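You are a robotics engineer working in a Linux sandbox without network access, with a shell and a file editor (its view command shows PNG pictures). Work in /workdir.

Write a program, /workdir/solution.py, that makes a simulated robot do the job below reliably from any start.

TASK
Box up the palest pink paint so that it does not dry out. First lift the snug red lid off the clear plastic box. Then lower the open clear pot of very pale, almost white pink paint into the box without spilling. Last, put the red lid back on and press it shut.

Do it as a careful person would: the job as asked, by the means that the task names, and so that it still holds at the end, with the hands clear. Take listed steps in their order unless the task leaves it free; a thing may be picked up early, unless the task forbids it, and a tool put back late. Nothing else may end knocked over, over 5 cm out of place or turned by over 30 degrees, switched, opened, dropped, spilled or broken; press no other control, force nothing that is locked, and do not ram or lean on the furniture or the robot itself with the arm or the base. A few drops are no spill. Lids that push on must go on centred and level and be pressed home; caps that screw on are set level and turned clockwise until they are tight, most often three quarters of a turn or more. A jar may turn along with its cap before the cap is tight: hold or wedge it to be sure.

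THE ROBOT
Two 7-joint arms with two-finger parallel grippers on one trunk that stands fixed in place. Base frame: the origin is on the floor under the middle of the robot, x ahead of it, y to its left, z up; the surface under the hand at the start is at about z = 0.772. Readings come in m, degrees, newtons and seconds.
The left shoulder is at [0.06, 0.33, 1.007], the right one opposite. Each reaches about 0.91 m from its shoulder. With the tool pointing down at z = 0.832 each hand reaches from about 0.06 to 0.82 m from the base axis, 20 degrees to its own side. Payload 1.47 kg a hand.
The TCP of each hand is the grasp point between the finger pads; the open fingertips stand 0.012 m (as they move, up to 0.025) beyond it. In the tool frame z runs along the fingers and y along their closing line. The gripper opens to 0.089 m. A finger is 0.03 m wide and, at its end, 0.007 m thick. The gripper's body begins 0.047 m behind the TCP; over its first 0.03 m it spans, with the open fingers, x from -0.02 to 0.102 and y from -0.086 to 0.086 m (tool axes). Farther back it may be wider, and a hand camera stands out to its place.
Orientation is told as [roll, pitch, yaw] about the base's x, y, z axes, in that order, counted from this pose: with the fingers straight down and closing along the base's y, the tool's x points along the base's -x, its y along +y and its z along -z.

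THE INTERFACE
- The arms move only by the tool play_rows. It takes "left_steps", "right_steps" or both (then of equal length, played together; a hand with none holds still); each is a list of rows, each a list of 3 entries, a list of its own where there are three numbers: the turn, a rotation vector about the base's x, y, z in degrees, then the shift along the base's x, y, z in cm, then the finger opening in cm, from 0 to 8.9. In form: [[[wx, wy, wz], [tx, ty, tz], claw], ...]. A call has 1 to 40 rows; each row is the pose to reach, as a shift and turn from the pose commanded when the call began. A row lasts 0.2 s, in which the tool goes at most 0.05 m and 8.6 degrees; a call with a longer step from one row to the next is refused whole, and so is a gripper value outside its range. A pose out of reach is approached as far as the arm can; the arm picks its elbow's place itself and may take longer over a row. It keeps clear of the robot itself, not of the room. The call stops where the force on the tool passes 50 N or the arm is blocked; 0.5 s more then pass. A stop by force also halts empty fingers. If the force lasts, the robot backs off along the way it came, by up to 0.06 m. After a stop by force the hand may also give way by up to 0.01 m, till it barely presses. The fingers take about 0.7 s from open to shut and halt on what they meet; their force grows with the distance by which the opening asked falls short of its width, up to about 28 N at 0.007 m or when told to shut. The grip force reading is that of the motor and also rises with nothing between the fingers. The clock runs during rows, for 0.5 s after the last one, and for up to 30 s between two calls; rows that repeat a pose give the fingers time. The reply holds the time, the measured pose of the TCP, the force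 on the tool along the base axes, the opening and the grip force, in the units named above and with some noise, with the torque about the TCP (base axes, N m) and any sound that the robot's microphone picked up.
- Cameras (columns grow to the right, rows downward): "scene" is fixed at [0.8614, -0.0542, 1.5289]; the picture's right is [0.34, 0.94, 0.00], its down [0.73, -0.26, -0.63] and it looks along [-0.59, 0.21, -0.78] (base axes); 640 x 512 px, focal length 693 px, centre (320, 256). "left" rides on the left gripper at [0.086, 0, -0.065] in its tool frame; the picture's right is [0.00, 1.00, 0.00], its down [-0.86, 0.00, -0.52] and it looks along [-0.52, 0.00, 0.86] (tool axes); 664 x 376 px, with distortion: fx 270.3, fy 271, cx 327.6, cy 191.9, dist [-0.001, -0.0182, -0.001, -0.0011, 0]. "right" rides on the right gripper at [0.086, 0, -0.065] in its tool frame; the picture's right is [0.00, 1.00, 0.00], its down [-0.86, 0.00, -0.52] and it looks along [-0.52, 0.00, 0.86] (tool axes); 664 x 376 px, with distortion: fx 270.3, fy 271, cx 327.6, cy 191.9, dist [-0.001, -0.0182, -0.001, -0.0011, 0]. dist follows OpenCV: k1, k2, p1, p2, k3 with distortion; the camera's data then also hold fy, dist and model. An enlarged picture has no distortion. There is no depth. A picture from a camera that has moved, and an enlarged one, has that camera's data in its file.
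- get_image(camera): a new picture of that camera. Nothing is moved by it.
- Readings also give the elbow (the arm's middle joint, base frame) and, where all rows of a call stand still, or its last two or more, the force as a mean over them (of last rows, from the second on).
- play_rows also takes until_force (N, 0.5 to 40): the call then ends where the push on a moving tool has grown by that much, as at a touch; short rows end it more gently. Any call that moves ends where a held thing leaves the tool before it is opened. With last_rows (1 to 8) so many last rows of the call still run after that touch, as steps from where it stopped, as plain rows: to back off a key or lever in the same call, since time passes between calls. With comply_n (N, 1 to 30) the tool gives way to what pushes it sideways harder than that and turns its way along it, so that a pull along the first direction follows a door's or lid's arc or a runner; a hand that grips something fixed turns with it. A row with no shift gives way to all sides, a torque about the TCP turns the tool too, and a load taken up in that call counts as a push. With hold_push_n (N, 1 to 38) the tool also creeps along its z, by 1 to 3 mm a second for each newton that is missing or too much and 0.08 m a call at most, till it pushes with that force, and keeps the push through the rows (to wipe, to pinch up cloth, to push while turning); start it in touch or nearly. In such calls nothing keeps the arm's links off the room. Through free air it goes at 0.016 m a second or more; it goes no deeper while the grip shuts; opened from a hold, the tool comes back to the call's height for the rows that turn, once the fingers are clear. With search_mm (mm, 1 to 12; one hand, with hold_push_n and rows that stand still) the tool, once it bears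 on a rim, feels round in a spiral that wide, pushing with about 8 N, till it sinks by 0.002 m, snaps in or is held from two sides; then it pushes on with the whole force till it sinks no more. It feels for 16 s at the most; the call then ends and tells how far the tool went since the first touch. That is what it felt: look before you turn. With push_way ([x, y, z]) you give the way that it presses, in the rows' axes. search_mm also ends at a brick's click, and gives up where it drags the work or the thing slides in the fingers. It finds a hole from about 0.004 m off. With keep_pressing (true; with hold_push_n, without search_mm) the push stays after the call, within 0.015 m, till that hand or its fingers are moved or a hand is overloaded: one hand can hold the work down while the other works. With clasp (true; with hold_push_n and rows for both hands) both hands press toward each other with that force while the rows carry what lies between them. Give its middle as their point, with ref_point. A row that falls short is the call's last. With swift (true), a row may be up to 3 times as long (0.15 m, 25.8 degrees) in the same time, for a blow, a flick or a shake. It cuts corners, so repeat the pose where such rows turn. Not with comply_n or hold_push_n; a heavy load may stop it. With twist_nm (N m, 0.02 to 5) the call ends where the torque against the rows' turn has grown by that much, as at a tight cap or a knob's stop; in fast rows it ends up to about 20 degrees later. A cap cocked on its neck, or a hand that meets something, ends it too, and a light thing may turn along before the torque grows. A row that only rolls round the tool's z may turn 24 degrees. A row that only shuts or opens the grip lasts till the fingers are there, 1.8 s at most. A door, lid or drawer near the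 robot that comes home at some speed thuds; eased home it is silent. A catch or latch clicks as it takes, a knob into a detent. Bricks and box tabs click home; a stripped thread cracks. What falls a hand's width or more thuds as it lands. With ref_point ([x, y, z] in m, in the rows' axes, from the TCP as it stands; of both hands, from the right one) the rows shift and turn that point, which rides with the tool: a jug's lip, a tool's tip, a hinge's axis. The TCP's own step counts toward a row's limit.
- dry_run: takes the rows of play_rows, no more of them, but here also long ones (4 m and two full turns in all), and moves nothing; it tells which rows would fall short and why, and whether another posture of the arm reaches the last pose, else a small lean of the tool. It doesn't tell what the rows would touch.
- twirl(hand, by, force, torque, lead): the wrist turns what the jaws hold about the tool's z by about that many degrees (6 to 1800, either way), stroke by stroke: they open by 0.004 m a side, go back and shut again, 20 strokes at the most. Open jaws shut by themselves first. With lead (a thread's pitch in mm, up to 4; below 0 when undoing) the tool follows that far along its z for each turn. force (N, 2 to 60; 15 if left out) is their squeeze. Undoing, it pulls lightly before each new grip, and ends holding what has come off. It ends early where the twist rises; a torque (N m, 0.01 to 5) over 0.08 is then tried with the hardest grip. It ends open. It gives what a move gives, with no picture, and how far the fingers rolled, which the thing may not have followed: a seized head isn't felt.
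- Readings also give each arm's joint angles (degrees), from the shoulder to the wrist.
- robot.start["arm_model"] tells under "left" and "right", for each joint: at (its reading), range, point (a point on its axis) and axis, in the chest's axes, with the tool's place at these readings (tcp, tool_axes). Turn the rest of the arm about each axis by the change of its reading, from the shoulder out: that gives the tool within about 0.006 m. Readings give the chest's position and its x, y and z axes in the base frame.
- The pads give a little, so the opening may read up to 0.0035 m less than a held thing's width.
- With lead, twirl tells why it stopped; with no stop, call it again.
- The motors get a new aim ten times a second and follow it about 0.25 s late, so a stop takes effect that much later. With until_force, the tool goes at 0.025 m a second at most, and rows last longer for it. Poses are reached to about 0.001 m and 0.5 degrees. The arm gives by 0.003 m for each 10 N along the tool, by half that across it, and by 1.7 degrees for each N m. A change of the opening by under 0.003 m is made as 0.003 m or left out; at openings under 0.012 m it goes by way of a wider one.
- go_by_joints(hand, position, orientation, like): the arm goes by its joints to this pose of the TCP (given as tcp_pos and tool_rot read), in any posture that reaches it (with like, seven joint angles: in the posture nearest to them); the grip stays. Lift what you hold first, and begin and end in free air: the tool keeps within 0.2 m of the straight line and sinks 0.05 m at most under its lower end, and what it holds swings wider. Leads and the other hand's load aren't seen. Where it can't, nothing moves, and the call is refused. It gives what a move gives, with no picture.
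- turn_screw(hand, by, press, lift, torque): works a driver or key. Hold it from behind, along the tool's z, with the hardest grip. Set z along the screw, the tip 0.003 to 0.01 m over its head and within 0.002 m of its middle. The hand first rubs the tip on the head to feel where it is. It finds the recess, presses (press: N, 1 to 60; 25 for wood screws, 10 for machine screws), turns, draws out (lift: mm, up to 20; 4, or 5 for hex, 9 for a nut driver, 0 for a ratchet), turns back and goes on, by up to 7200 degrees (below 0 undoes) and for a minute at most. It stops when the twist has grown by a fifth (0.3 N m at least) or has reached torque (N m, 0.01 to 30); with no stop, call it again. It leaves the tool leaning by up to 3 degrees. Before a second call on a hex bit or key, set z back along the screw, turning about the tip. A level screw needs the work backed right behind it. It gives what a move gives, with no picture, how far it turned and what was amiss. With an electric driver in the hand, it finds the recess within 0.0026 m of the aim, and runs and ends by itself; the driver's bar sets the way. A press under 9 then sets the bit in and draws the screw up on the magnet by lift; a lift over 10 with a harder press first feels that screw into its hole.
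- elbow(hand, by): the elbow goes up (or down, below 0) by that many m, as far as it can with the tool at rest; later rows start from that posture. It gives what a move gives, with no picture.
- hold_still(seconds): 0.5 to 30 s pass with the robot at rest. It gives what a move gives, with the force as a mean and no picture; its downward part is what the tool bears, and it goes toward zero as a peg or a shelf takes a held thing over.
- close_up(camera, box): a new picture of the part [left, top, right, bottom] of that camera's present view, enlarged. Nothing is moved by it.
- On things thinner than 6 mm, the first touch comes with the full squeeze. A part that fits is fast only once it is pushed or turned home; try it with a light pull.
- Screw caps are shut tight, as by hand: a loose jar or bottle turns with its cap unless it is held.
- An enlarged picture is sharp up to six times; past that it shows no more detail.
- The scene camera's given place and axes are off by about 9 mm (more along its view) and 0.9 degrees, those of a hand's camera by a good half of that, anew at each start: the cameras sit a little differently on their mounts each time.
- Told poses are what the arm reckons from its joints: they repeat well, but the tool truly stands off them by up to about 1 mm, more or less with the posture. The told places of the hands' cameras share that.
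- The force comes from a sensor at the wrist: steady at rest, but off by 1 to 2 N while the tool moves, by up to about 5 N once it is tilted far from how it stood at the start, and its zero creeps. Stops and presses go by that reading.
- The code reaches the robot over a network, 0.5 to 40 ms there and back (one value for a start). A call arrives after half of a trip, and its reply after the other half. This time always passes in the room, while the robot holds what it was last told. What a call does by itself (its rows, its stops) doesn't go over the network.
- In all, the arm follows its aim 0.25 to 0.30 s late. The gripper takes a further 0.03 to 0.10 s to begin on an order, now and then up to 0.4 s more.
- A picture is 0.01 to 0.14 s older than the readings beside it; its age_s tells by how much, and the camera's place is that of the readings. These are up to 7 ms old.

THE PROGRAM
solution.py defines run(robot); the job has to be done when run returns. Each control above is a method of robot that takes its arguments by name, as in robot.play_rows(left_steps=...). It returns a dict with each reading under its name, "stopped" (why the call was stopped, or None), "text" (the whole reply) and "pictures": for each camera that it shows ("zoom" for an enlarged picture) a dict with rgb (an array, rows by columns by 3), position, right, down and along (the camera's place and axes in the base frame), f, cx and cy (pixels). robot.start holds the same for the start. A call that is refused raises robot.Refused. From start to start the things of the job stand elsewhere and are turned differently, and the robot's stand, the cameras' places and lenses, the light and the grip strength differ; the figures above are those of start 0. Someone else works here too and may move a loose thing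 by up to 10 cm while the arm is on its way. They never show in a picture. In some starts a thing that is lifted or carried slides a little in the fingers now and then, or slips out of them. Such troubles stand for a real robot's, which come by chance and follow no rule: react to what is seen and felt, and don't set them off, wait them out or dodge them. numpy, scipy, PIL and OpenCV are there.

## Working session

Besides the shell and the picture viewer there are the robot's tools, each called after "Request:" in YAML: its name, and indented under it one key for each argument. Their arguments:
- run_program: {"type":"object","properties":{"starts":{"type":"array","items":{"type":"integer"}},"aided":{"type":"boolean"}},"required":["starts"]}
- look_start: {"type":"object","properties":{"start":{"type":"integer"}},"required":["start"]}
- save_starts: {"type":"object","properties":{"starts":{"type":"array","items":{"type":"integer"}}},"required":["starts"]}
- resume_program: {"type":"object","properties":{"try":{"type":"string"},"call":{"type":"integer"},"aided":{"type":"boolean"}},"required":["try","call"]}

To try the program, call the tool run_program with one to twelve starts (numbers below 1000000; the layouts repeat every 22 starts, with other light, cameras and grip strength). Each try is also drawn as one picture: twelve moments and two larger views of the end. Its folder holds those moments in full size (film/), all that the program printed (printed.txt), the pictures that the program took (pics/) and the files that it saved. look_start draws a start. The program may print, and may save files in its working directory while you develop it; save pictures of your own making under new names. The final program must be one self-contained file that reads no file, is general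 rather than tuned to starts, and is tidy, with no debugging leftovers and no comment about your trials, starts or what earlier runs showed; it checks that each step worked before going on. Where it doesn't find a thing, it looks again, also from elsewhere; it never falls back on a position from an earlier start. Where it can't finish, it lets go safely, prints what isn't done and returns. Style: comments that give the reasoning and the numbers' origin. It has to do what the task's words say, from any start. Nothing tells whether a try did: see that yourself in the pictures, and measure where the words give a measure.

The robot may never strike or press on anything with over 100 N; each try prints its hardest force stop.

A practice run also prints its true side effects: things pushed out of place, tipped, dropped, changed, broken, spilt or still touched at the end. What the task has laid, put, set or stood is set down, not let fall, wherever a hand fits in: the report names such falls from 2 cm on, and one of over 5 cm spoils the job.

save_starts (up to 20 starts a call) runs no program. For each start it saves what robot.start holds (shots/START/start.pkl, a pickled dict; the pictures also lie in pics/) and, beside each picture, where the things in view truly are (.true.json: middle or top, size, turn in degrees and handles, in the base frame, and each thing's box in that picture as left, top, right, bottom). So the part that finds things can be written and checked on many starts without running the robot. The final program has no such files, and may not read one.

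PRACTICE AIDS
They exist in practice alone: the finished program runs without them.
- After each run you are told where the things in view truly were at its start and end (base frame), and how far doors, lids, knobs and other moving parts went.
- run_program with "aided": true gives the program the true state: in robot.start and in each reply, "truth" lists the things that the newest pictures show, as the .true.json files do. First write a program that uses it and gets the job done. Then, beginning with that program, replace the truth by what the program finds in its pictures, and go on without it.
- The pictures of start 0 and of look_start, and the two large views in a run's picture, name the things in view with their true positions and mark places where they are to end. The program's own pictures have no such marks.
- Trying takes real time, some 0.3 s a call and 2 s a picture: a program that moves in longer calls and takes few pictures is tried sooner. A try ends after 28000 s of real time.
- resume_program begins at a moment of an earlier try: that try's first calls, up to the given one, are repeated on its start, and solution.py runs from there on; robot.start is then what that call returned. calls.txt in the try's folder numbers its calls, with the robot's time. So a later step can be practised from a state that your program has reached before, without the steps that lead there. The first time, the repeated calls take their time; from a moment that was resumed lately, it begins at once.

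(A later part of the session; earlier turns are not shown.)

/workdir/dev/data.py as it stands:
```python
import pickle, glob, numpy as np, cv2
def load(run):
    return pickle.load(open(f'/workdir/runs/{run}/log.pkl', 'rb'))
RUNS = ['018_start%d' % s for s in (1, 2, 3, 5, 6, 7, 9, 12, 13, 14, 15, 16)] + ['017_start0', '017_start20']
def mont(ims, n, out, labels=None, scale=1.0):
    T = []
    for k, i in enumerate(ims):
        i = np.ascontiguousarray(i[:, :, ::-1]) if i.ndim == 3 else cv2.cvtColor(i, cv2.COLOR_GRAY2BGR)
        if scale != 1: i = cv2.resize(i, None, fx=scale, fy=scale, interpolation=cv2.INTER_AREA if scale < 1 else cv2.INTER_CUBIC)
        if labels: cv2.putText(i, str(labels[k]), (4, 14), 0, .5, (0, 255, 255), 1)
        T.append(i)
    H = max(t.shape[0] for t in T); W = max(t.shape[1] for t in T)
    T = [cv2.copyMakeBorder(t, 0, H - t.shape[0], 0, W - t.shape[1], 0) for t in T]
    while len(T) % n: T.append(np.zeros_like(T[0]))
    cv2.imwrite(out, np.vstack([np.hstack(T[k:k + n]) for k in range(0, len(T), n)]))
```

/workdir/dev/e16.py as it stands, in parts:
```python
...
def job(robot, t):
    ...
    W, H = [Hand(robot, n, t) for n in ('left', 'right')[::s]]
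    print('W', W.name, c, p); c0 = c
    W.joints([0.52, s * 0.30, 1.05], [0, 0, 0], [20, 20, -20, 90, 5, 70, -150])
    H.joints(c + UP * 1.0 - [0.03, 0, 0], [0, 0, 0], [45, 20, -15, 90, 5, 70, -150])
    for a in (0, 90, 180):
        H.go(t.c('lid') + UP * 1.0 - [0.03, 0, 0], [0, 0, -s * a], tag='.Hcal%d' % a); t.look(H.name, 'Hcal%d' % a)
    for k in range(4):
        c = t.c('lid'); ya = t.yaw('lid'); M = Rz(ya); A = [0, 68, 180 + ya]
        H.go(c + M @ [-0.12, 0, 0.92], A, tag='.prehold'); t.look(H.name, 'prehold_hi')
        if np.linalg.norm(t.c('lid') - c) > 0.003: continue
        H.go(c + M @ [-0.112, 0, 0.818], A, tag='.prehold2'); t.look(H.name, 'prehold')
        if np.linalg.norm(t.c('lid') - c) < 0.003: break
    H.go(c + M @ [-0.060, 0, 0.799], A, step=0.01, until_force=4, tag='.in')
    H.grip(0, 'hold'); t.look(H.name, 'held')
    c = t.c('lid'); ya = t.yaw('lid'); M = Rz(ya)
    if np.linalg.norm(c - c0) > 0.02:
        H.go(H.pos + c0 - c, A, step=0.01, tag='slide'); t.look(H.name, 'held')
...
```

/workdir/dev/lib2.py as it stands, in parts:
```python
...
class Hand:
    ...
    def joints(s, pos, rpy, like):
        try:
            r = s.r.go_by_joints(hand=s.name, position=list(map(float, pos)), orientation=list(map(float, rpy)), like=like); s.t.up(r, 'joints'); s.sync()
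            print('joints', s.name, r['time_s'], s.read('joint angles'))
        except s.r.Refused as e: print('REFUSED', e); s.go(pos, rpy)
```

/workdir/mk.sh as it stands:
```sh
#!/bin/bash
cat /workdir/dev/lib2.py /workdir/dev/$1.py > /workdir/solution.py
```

View /tmp/a.png

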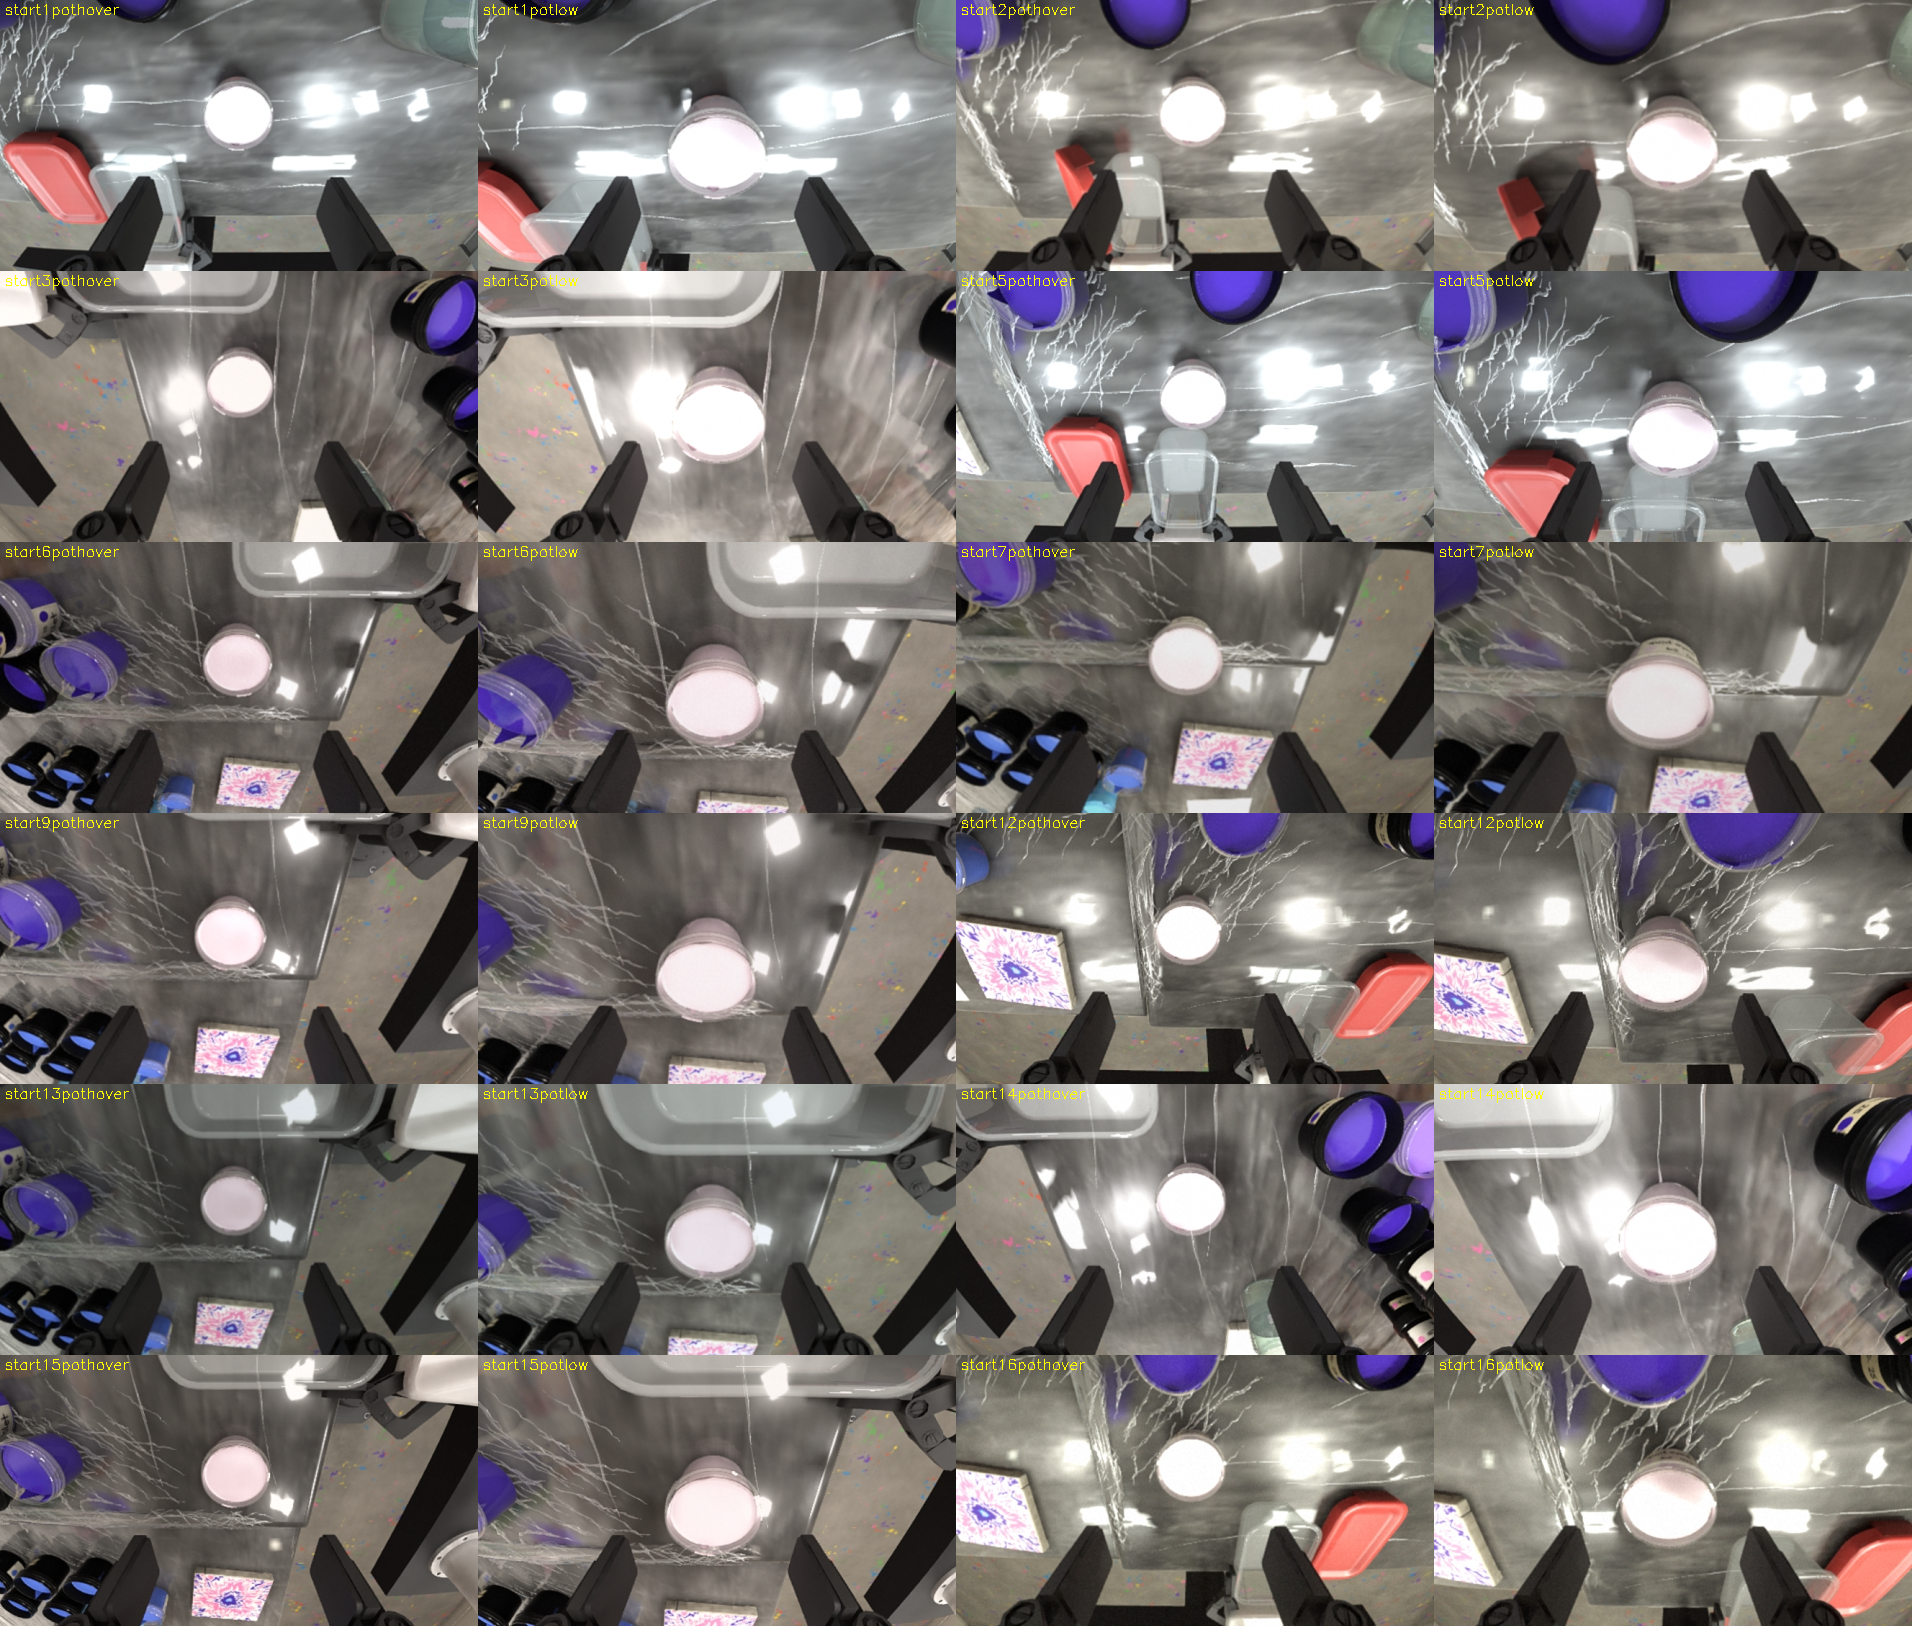

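View /tmp/b.png

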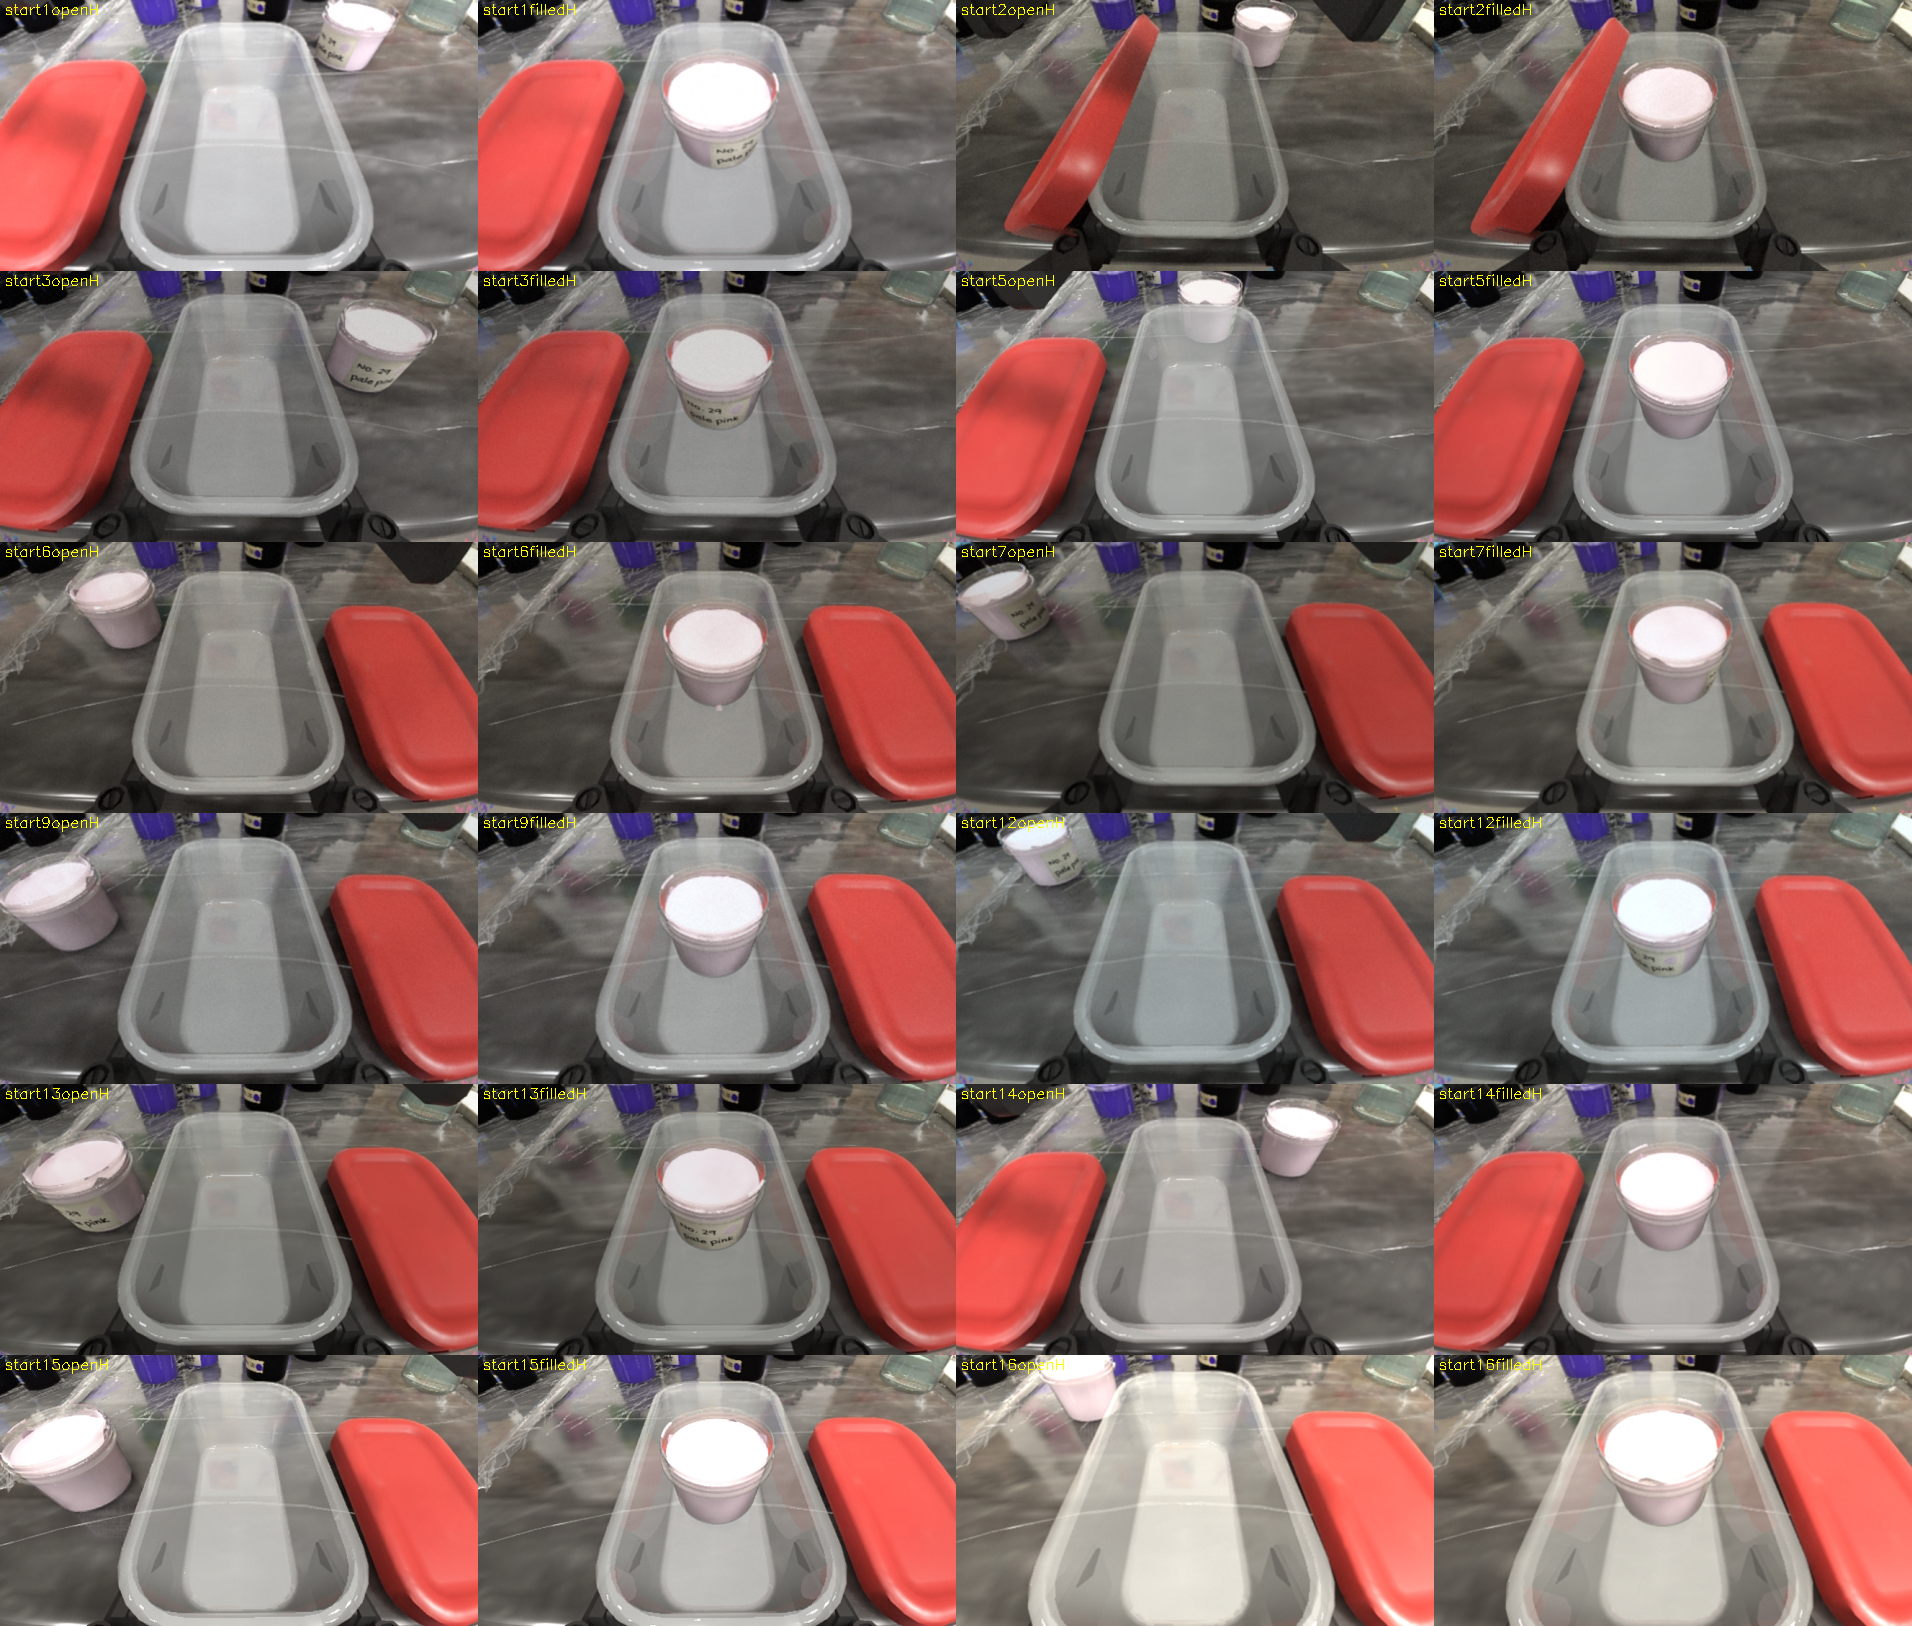

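```bash
cd /workdir && python3 -c "
import sys; sys.path.insert(0,'dev')
from data import *
def g(r,t): return [e for e in load(r) if e['tag']==t][0]['pic']['rgb']
A=[g('018_start3','prehold')[10:260,200:500],g('018_start6','filledH')[60:310,200:500],g('018_start2','openH')[80:330,40:340],g('018_start3','Hcal90')[0:250,170:470],g('018_start7','potgrip')[126:376,180:480],g('018_start16','lowH')[::2,::2]]
mont(A,3,'/tmp/a.png',None,2.1)
"
```

```text
(no output)
```

View /tmp/a.png

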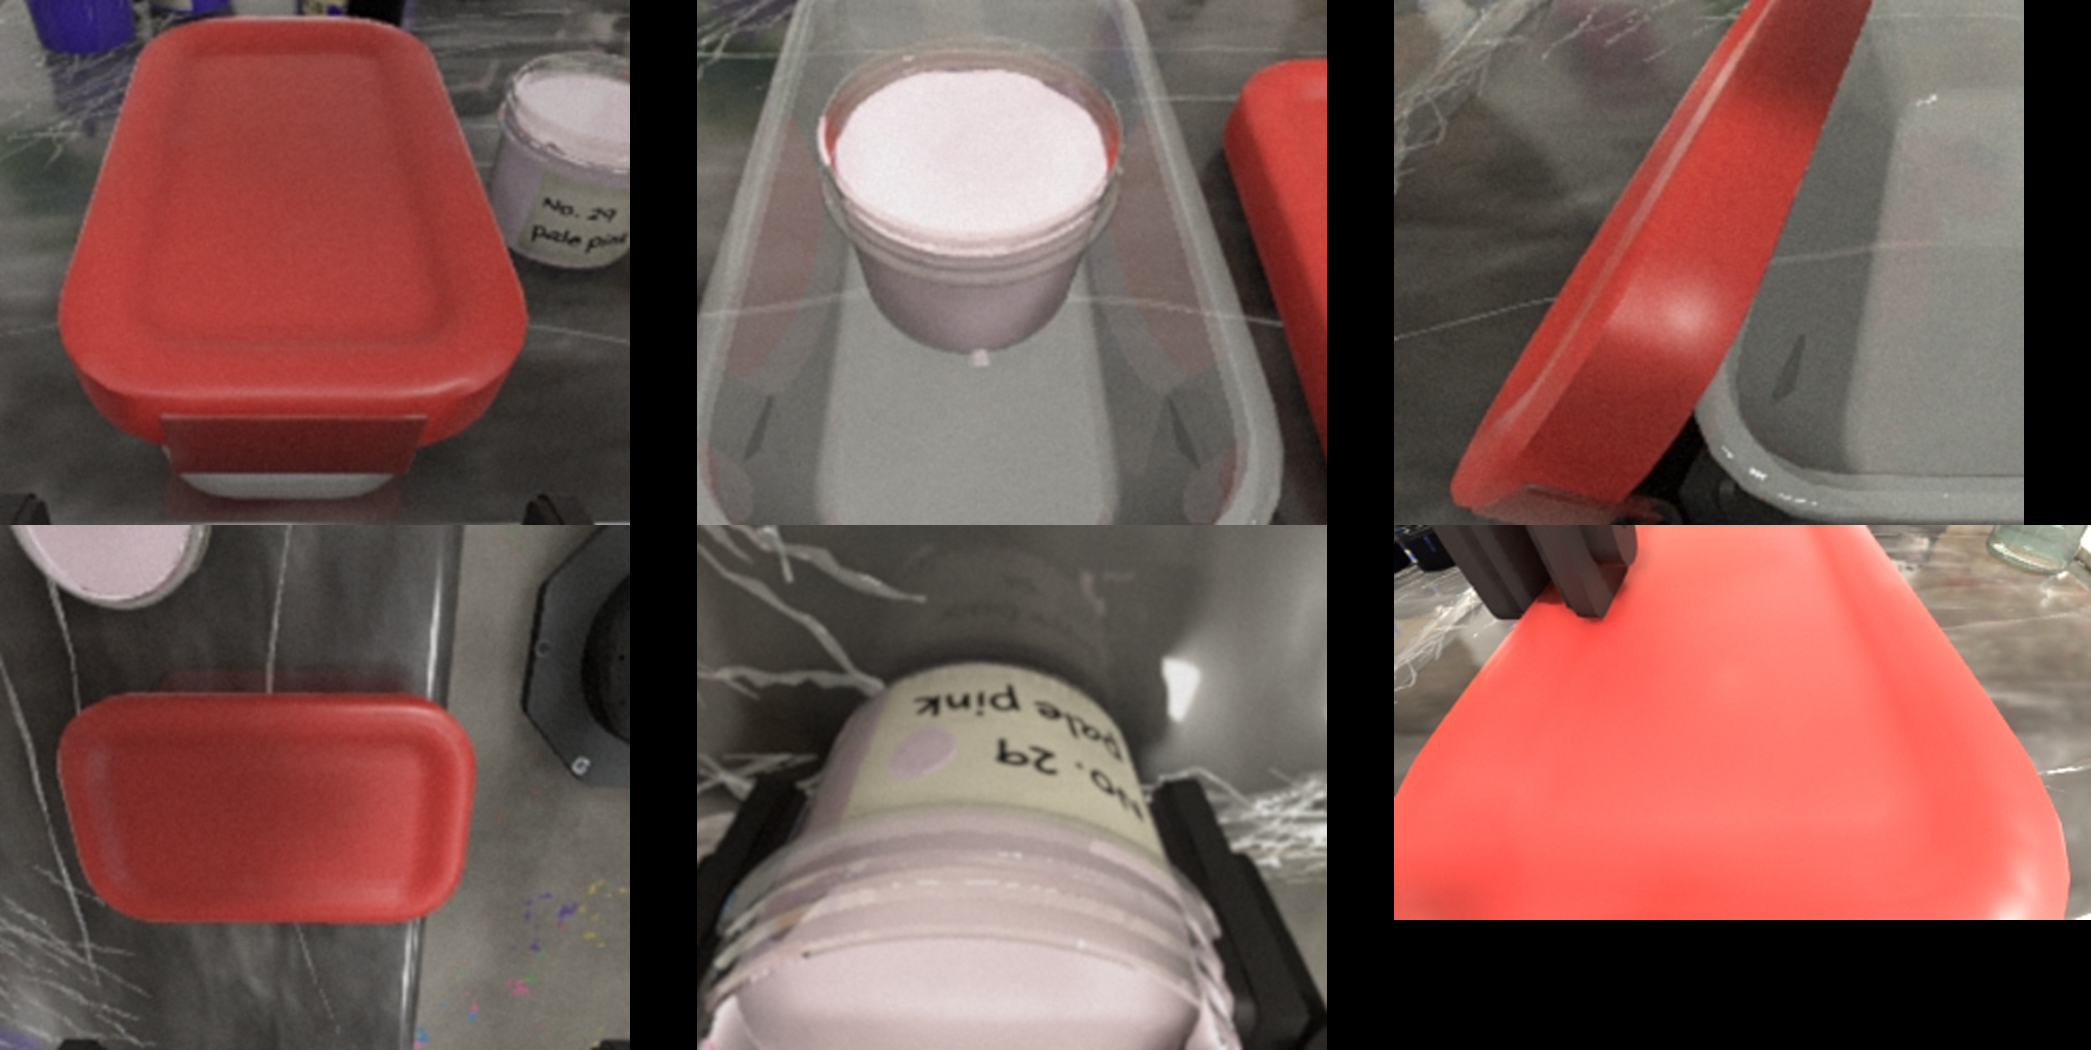

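```bash
cd /workdir && cat > dev/vis0.py <<'EOF'
import numpy as np, cv2
from scipy.optimize import least_squares
from scipy.ndimage import map_coordinates, gaussian_filter1d
from scipy.spatial.transform import Rotation as Rot

def rounded_ring(half_x, half_y, radius, z, per_corner=7):
    out = []
    for k, (sx, sy) in enumerate(((1, 1), (-1, 1), (-1, -1), (1, -1))):
        a = np.radians(90 * k + np.linspace(0, 90, per_corner))
        out.append(np.c_[sx * (half_x - radius) + radius * np.cos(a), sy * (half_y - radius) + radius * np.sin(a), np.full(per_corner, z)])
    return np.vstack(out)

class View:
    def __init__(s, pic, name):
        s.pic, s.name = pic, name
        s.rgb = pic['rgb'].astype(np.float32)
        s.axes = np.column_stack([pic['right'], pic['down'], pic['along']]); s.pos = np.array(pic['position'], float)
        s.f = np.array([pic['f'], pic.get('fy', pic['f'])]); s.c = np.array([pic['cx'], pic['cy']])
        s.dist = np.array(pic.get('dist', np.zeros(5)), float)
        s.red = s.rgb[..., 0] - 0.5 * (s.rgb[..., 1] + s.rgb[..., 2]); s.white = s.rgb.min(2)
    def cam(s, err):
        return s.pos + s.axes @ err[:3], s.axes @ Rot.from_rotvec(err[3:]).as_matrix()
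    def ideal(s, P, err):
        p, R = s.cam(err); d = (P - p) @ R
        return d[..., :2] / np.maximum(d[..., 2:], 0.01)
    def pixels(s, n):
        k1, k2, p1, p2, k3 = s.dist; x, y = n[..., 0], n[..., 1]; r2 = np.minimum(x * x + y * y, 2.5)
        g = 1 + r2 * (k1 + r2 * (k2 + r2 * k3))
        return np.stack([x * g + 2 * p1 * x * y + p2 * (r2 + 2 * x * x), y * g + p1 * (r2 + 2 * y * y) + 2 * p2 * x * y], -1) * s.f + s.c - OFF
    def project(s, P, err): return s.pixels(s.ideal(P, err))
OFF = 0.5
def place(pts, pose): return pts @ Rot.from_euler('xyz', pose[3:]).as_matrix().T + pose[:3]

def outline(v, pts, pose, err, n=160):
    """returns (i, j, w) so that the silhouette samples are pts[i]*(1-w)+pts[j]*w"""
    u = v.ideal(place(pts, pose), err)
    i = cv2.convexHull(u.astype(np.float32), returnPoints=False)[:, 0]; j = np.roll(i, -1)
    L = np.linalg.norm(pts[j] - pts[i], axis=1); S = np.r_[0, np.cumsum(L)]
    t = (np.arange(n) + 0.5) / n * S[-1]; k = np.searchsorted(S, t) - 1
    return i[k], j[k], ((t - S[k]) / L[k])[:, None]

def edges(v, img, pts, pose, err, reach, least, n=160):
    i, j, w = outline(v, pts, pose, err, n)
    P = pts[i] * (1 - w) + pts[j] * w
    u = v.project(place(P, pose), err); t = v.project(place(P + 0.01 * (pts[j] - pts[i]), pose), err) - u
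    t /= np.linalg.norm(t, axis=1, keepdims=True) + 1e-12; nrm = np.c_[t[:, 1], -t[:, 0]]
    r = np.arange(-reach - 3, reach + 3.01, 0.5)
    q = u[:, None, None] + nrm[:, None, None] * r[None, :, None, None] + t[:, None, None] * np.array([-1.5, 0, 1.5])[None, None, :, None]
    prof = map_coordinates(img, [q[..., 1], q[..., 0]], order=1, mode='nearest').mean(2)
    g = -gaussian_filter1d(prof, 2, axis=1, order=1, mode='nearest') * 2
    k = np.argmax(g[:, 6:-6], 1) + 6; a = np.arange(n)
    g0, g1, g2 = g[a, k - 1], g[a, k], g[a, k + 1]
    off = r[k] + 0.5 * np.clip(0.5 * (g0 - g2) / np.minimum(g0 - 2 * g1 + g2, -1e-6), -1, 1)
    e = u + nrm * off[:, None]; H, W = img.shape
    ok = (g1 > least) & (g1 >= g0) & (g1 >= g2) & (e[:, 0] > 3) & (e[:, 0] < W - 4) & (e[:, 1] > 3) & (e[:, 1] < H - 4)
    return i[ok], j[ok], w[ok], e[ok], nrm[ok], P[ok], off[ok]
EOF
cat > dev/learn_lid.py <<'EOF'
import sys; sys.path.insert(0,'/workdir/dev')
from data import *; from vis0 import *
import vis0
from scipy.sparse import lil_matrix
def lid(p):
    a,b,r,rh,rv,top,bot=p
    rings=[rounded_ring(a,b,r,bot)]
    for th in np.radians([0,22.5,45,67.5,90]):
        ins=rh*(1-np.cos(th)); rings.append(rounded_ring(a-ins,b-ins,r-ins,top-rv+rv*np.sin(th)))
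    return np.vstack(rings)
p=np.array([.085,.049,.025,.004,.004,.0085,-.0085])
G=[]  # groups (one camera in one run)
for r in RUNS[:12]:
    L=load(r); d={}
    for e in L: d.setdefault(e['tag'],e)
    c=np.array(L[0]['known']['lid']['centre'][:2]+[0.8315,0,0,0])
    G.append(dict(run=r,c=c,V=[View(d[t]['pic'],t) for t in ('Hcal0','Hcal90','Hcal180','prehold_hi','prehold','held')],err=np.zeros(6),d=np.zeros(3)))
def pose(g,v,d): return g['c']+(np.r_[d[0],d[1],0,0,0,d[2]] if v.name=='held' else 0)
for it,reach in enumerate((20,12,6,4,3,2,2)):
    pts=lid(p)
    for g in G:
        g['E']=[]
        for v in g['V']:
            if it<2 and v.name in('held',): g['E'].append(None); continue
            i,j,w,e,n,P,off=edges(v,v.red,pts,pose(g,v,g['d']),g['err'],reach*(2 if v.name in('held','prehold') and it<4 else 1),6)
            k=~((P[:,2]<0.003)&(abs(P[:,1])<0.033))
            g['E'].append((i[k],j[k],w[k],e[k],n[k]))
    def resg(g,pts,x):
        out=[]
        for v,E in zip(g['V'],g['E']):
            if E is None: continue
            i,j,w,e,n=E; out.append(((v.project(place(pts[i]*(1-w)+pts[j]*w,pose(g,v,x[6:])),x[:6])-e)*n).sum(1))
        return out
    def prior(x): return x/np.r_[[.005]*3,[.009]*3,.001,.001,.01]
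    for g in G:
        x=least_squares(lambda x:np.r_[np.concatenate(resg(g,pts,x)),prior(x)],np.r_[g['err'],g['d']],loss='cauchy',f_scale=max(.4,reach/5),x_scale=.001).x
        g['err'],g['d']=x[:6],x[6:]
    if it>=3:
        def f(x):
            pts=lid(np.r_[x[:5],p[5:]]); return np.concatenate([np.r_[np.concatenate(resg(g,pts,x[5+9*k:14+9*k])),prior(x[5+9*k:14+9*k])] for k,g in enumerate(G)])
        x0=np.r_[p[:5],np.concatenate([np.r_[g['err'],g['d']] for g in G])]
        ns=[sum(len(E[0]) for E in g['E'])+9 for g in G]; S=lil_matrix((sum(ns),len(x0)),dtype=int); S[:,:5]=1; o=0
        for k,n_ in enumerate(ns): S[o:o+n_,5+9*k:14+9*k]=1; o+=n_
        x=least_squares(f,x0,loss='cauchy',f_scale=.4,x_scale=.001,jac_sparsity=S,max_nfev=25).x
        p[:5]=x[:5]
        for k,g in enumerate(G): g['err'],g['d']=x[5+9*k:11+9*k],x[11+9*k:14+9*k]
        print(it,np.round(p*1000,2))
pts=lid(p)
for g in G:
    R=resg(g,pts,np.r_[g['err'],g['d']])
    print(g['run'],np.round(g['err'][:3]*1000,1),np.round(np.degrees(g['err'][3:]),2),np.round(g['d']*1000,1),[(len(r),round(float(np.median(r)),2),round(float(np.median(abs(r))),2)) for r in R])
print('mean',np.mean([g['err'] for g in G],0)*1000,np.std([g['err'] for g in G],0)*1000)
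pickle.dump({g['run']:(g['err'],g['d']) for g in G},open('/tmp/errH.pkl','wb'))
EOF
time python3 dev/learn_lid.py
```

```text
3 [85.24 49.22 28.68  4.58  3.64  8.5  -8.5 ]
4 [85.19 49.14 29.16  4.6   3.3   8.5  -8.5 ]
5 [85.1  49.05 29.28  4.61  3.1   8.5  -8.5 ]
6 [85.03 48.98 29.3   4.62  2.95  8.5  -8.5 ]
018_start1 [-2.4 -1.3  4.9] [-0.   -0.22  0.28] [-0.9 -0.  -2.2] [(131, 1.01, 1.2), (160, 0.21, 0.61), (126, -0.02, 0.15), (139, 0.16, 0.5), (133, 0.2, 0.45), (136, -0.14, 0.37)]
018_start2 [  2.7   1.1 -20.5] [ 0.3  -0.28 -0.48] [-0.4 -0.3  0.5] [(139, 0.6, 0.94), (160, 0.28, 0.39), (134, -0.05, 0.25), (139, 0.1, 0.26), (139, -0.11, 0.18), (137, 0.01, 0.11)]
018_start3 [-7.1  2.6 -2.2] [0.06 0.48 0.26] [  0.5   1.4 -23.6] [(139, -0.06, 0.42), (160, 0.46, 0.48), (128, -0.18, 0.28), (139, 0.01, 0.52), (133, -0.06, 0.79), (136, -0.03, 0.17)]
018_start5 [-6.1 -3.7 -5.1] [-0.05  0.07 -0.23] [ -0.1   0.4 -10.6] [(139, 0.13, 0.2), (160, 0.25, 0.33), (132, -0.1, 0.24), (139, 0.47, 0.54), (139, 0.28, 0.39), (134, -0.11, 0.12)]
018_start6 [ 0.6 -4.  -5.6] [-1.03  0.02 -0.45] [ 2.4 -0.8  8.2] [(43, -1.21, 1.35), (129, 0.11, 0.39), (130, -0.08, 0.17), (135, 0.1, 0.23), (117, -0.08, 0.27), (136, 0.0, 0.1)]
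018_start7 [-6.7  2.4 -5.7] [ 0.62 -0.51 -0.1 ] [ 1.2  0.1 -0. ] [(127, 0.13, 1.41), (159, -0.03, 0.64), (132, -0.03, 0.45), (136, -0.1, 0.24), (135, 0.42, 0.45), (137, -0.13, 0.17)]
018_start9 [ 1.2 -0.2 -0.5] [-0.11 -0.18 -0.02] [ 1.2 -0.6  5.1] [(139, -0.15, 0.29), (160, -0.08, 0.15), (129, -0.11, 0.18), (139, 0.13, 0.25), (139, -0.01, 0.11), (135, 0.04, 0.1)]
018_start12 [ 2.3 -2.1 -4.4] [-0.42  0.1   0.06] [ 2.3 -0.4  2.9] [(139, -0.04, 0.56), (160, 0.15, 0.47), (130, -0.06, 0.52), (135, -0.1, 0.45), (122, 0.1, 0.35), (136, -0.04, 0.1)]
018_start13 [1.3 0.  0.5] [ 0.93 -0.04  0.14] [-0.1 -0.7  0.1] [(56, 1.03, 1.37), (151, 0.1, 1.73), (129, -0.13, 0.18), (139, 0.02, 0.12), (139, 0.26, 0.29), (135, -0.13, 0.17)]
018_start14 [ 1.8 -1.8 -6.2] [ 0.96 -0.45  0.13] [ 0.1 -0.8  7.3] [(139, 1.0, 1.32), (160, 0.18, 0.33), (136, -0.21, 0.35), (139, 0.1, 0.27), (139, 0.24, 0.31), (136, -0.14, 0.16)]
018_start15 [-2.3 -2.9  5.1] [ 0.28 -0.05  0.13] [-0.5 -0.2  0. ] [(139, 0.52, 0.7), (160, 0.3, 0.77), (127, -0.16, 0.27), (139, 0.21, 0.23), (139, 0.16, 0.27), (135, -0.15, 0.23)]
018_start16 [ 1.7 -2.7 17.1] [ 0.33 -0.04  0.01] [-2.  -0.5  5.3] [(29, 0.07, 0.43), (91, -1.17, 1.51), (122, -0.23, 0.42), (139, 0.07, 0.11), (139, -0.09, 0.2), (117, 0.01, 0.2)]
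mean [-1.06986023 -1.04759133 -1.87567845  2.70182515 -1.59754383 -0.40271779] [3.54763236 2.14598095 8.52920648 9.29644697 4.42411523 4.2163835 ]
real	0m15.814s
user	0m20.175s
sys	0m0.492s
```

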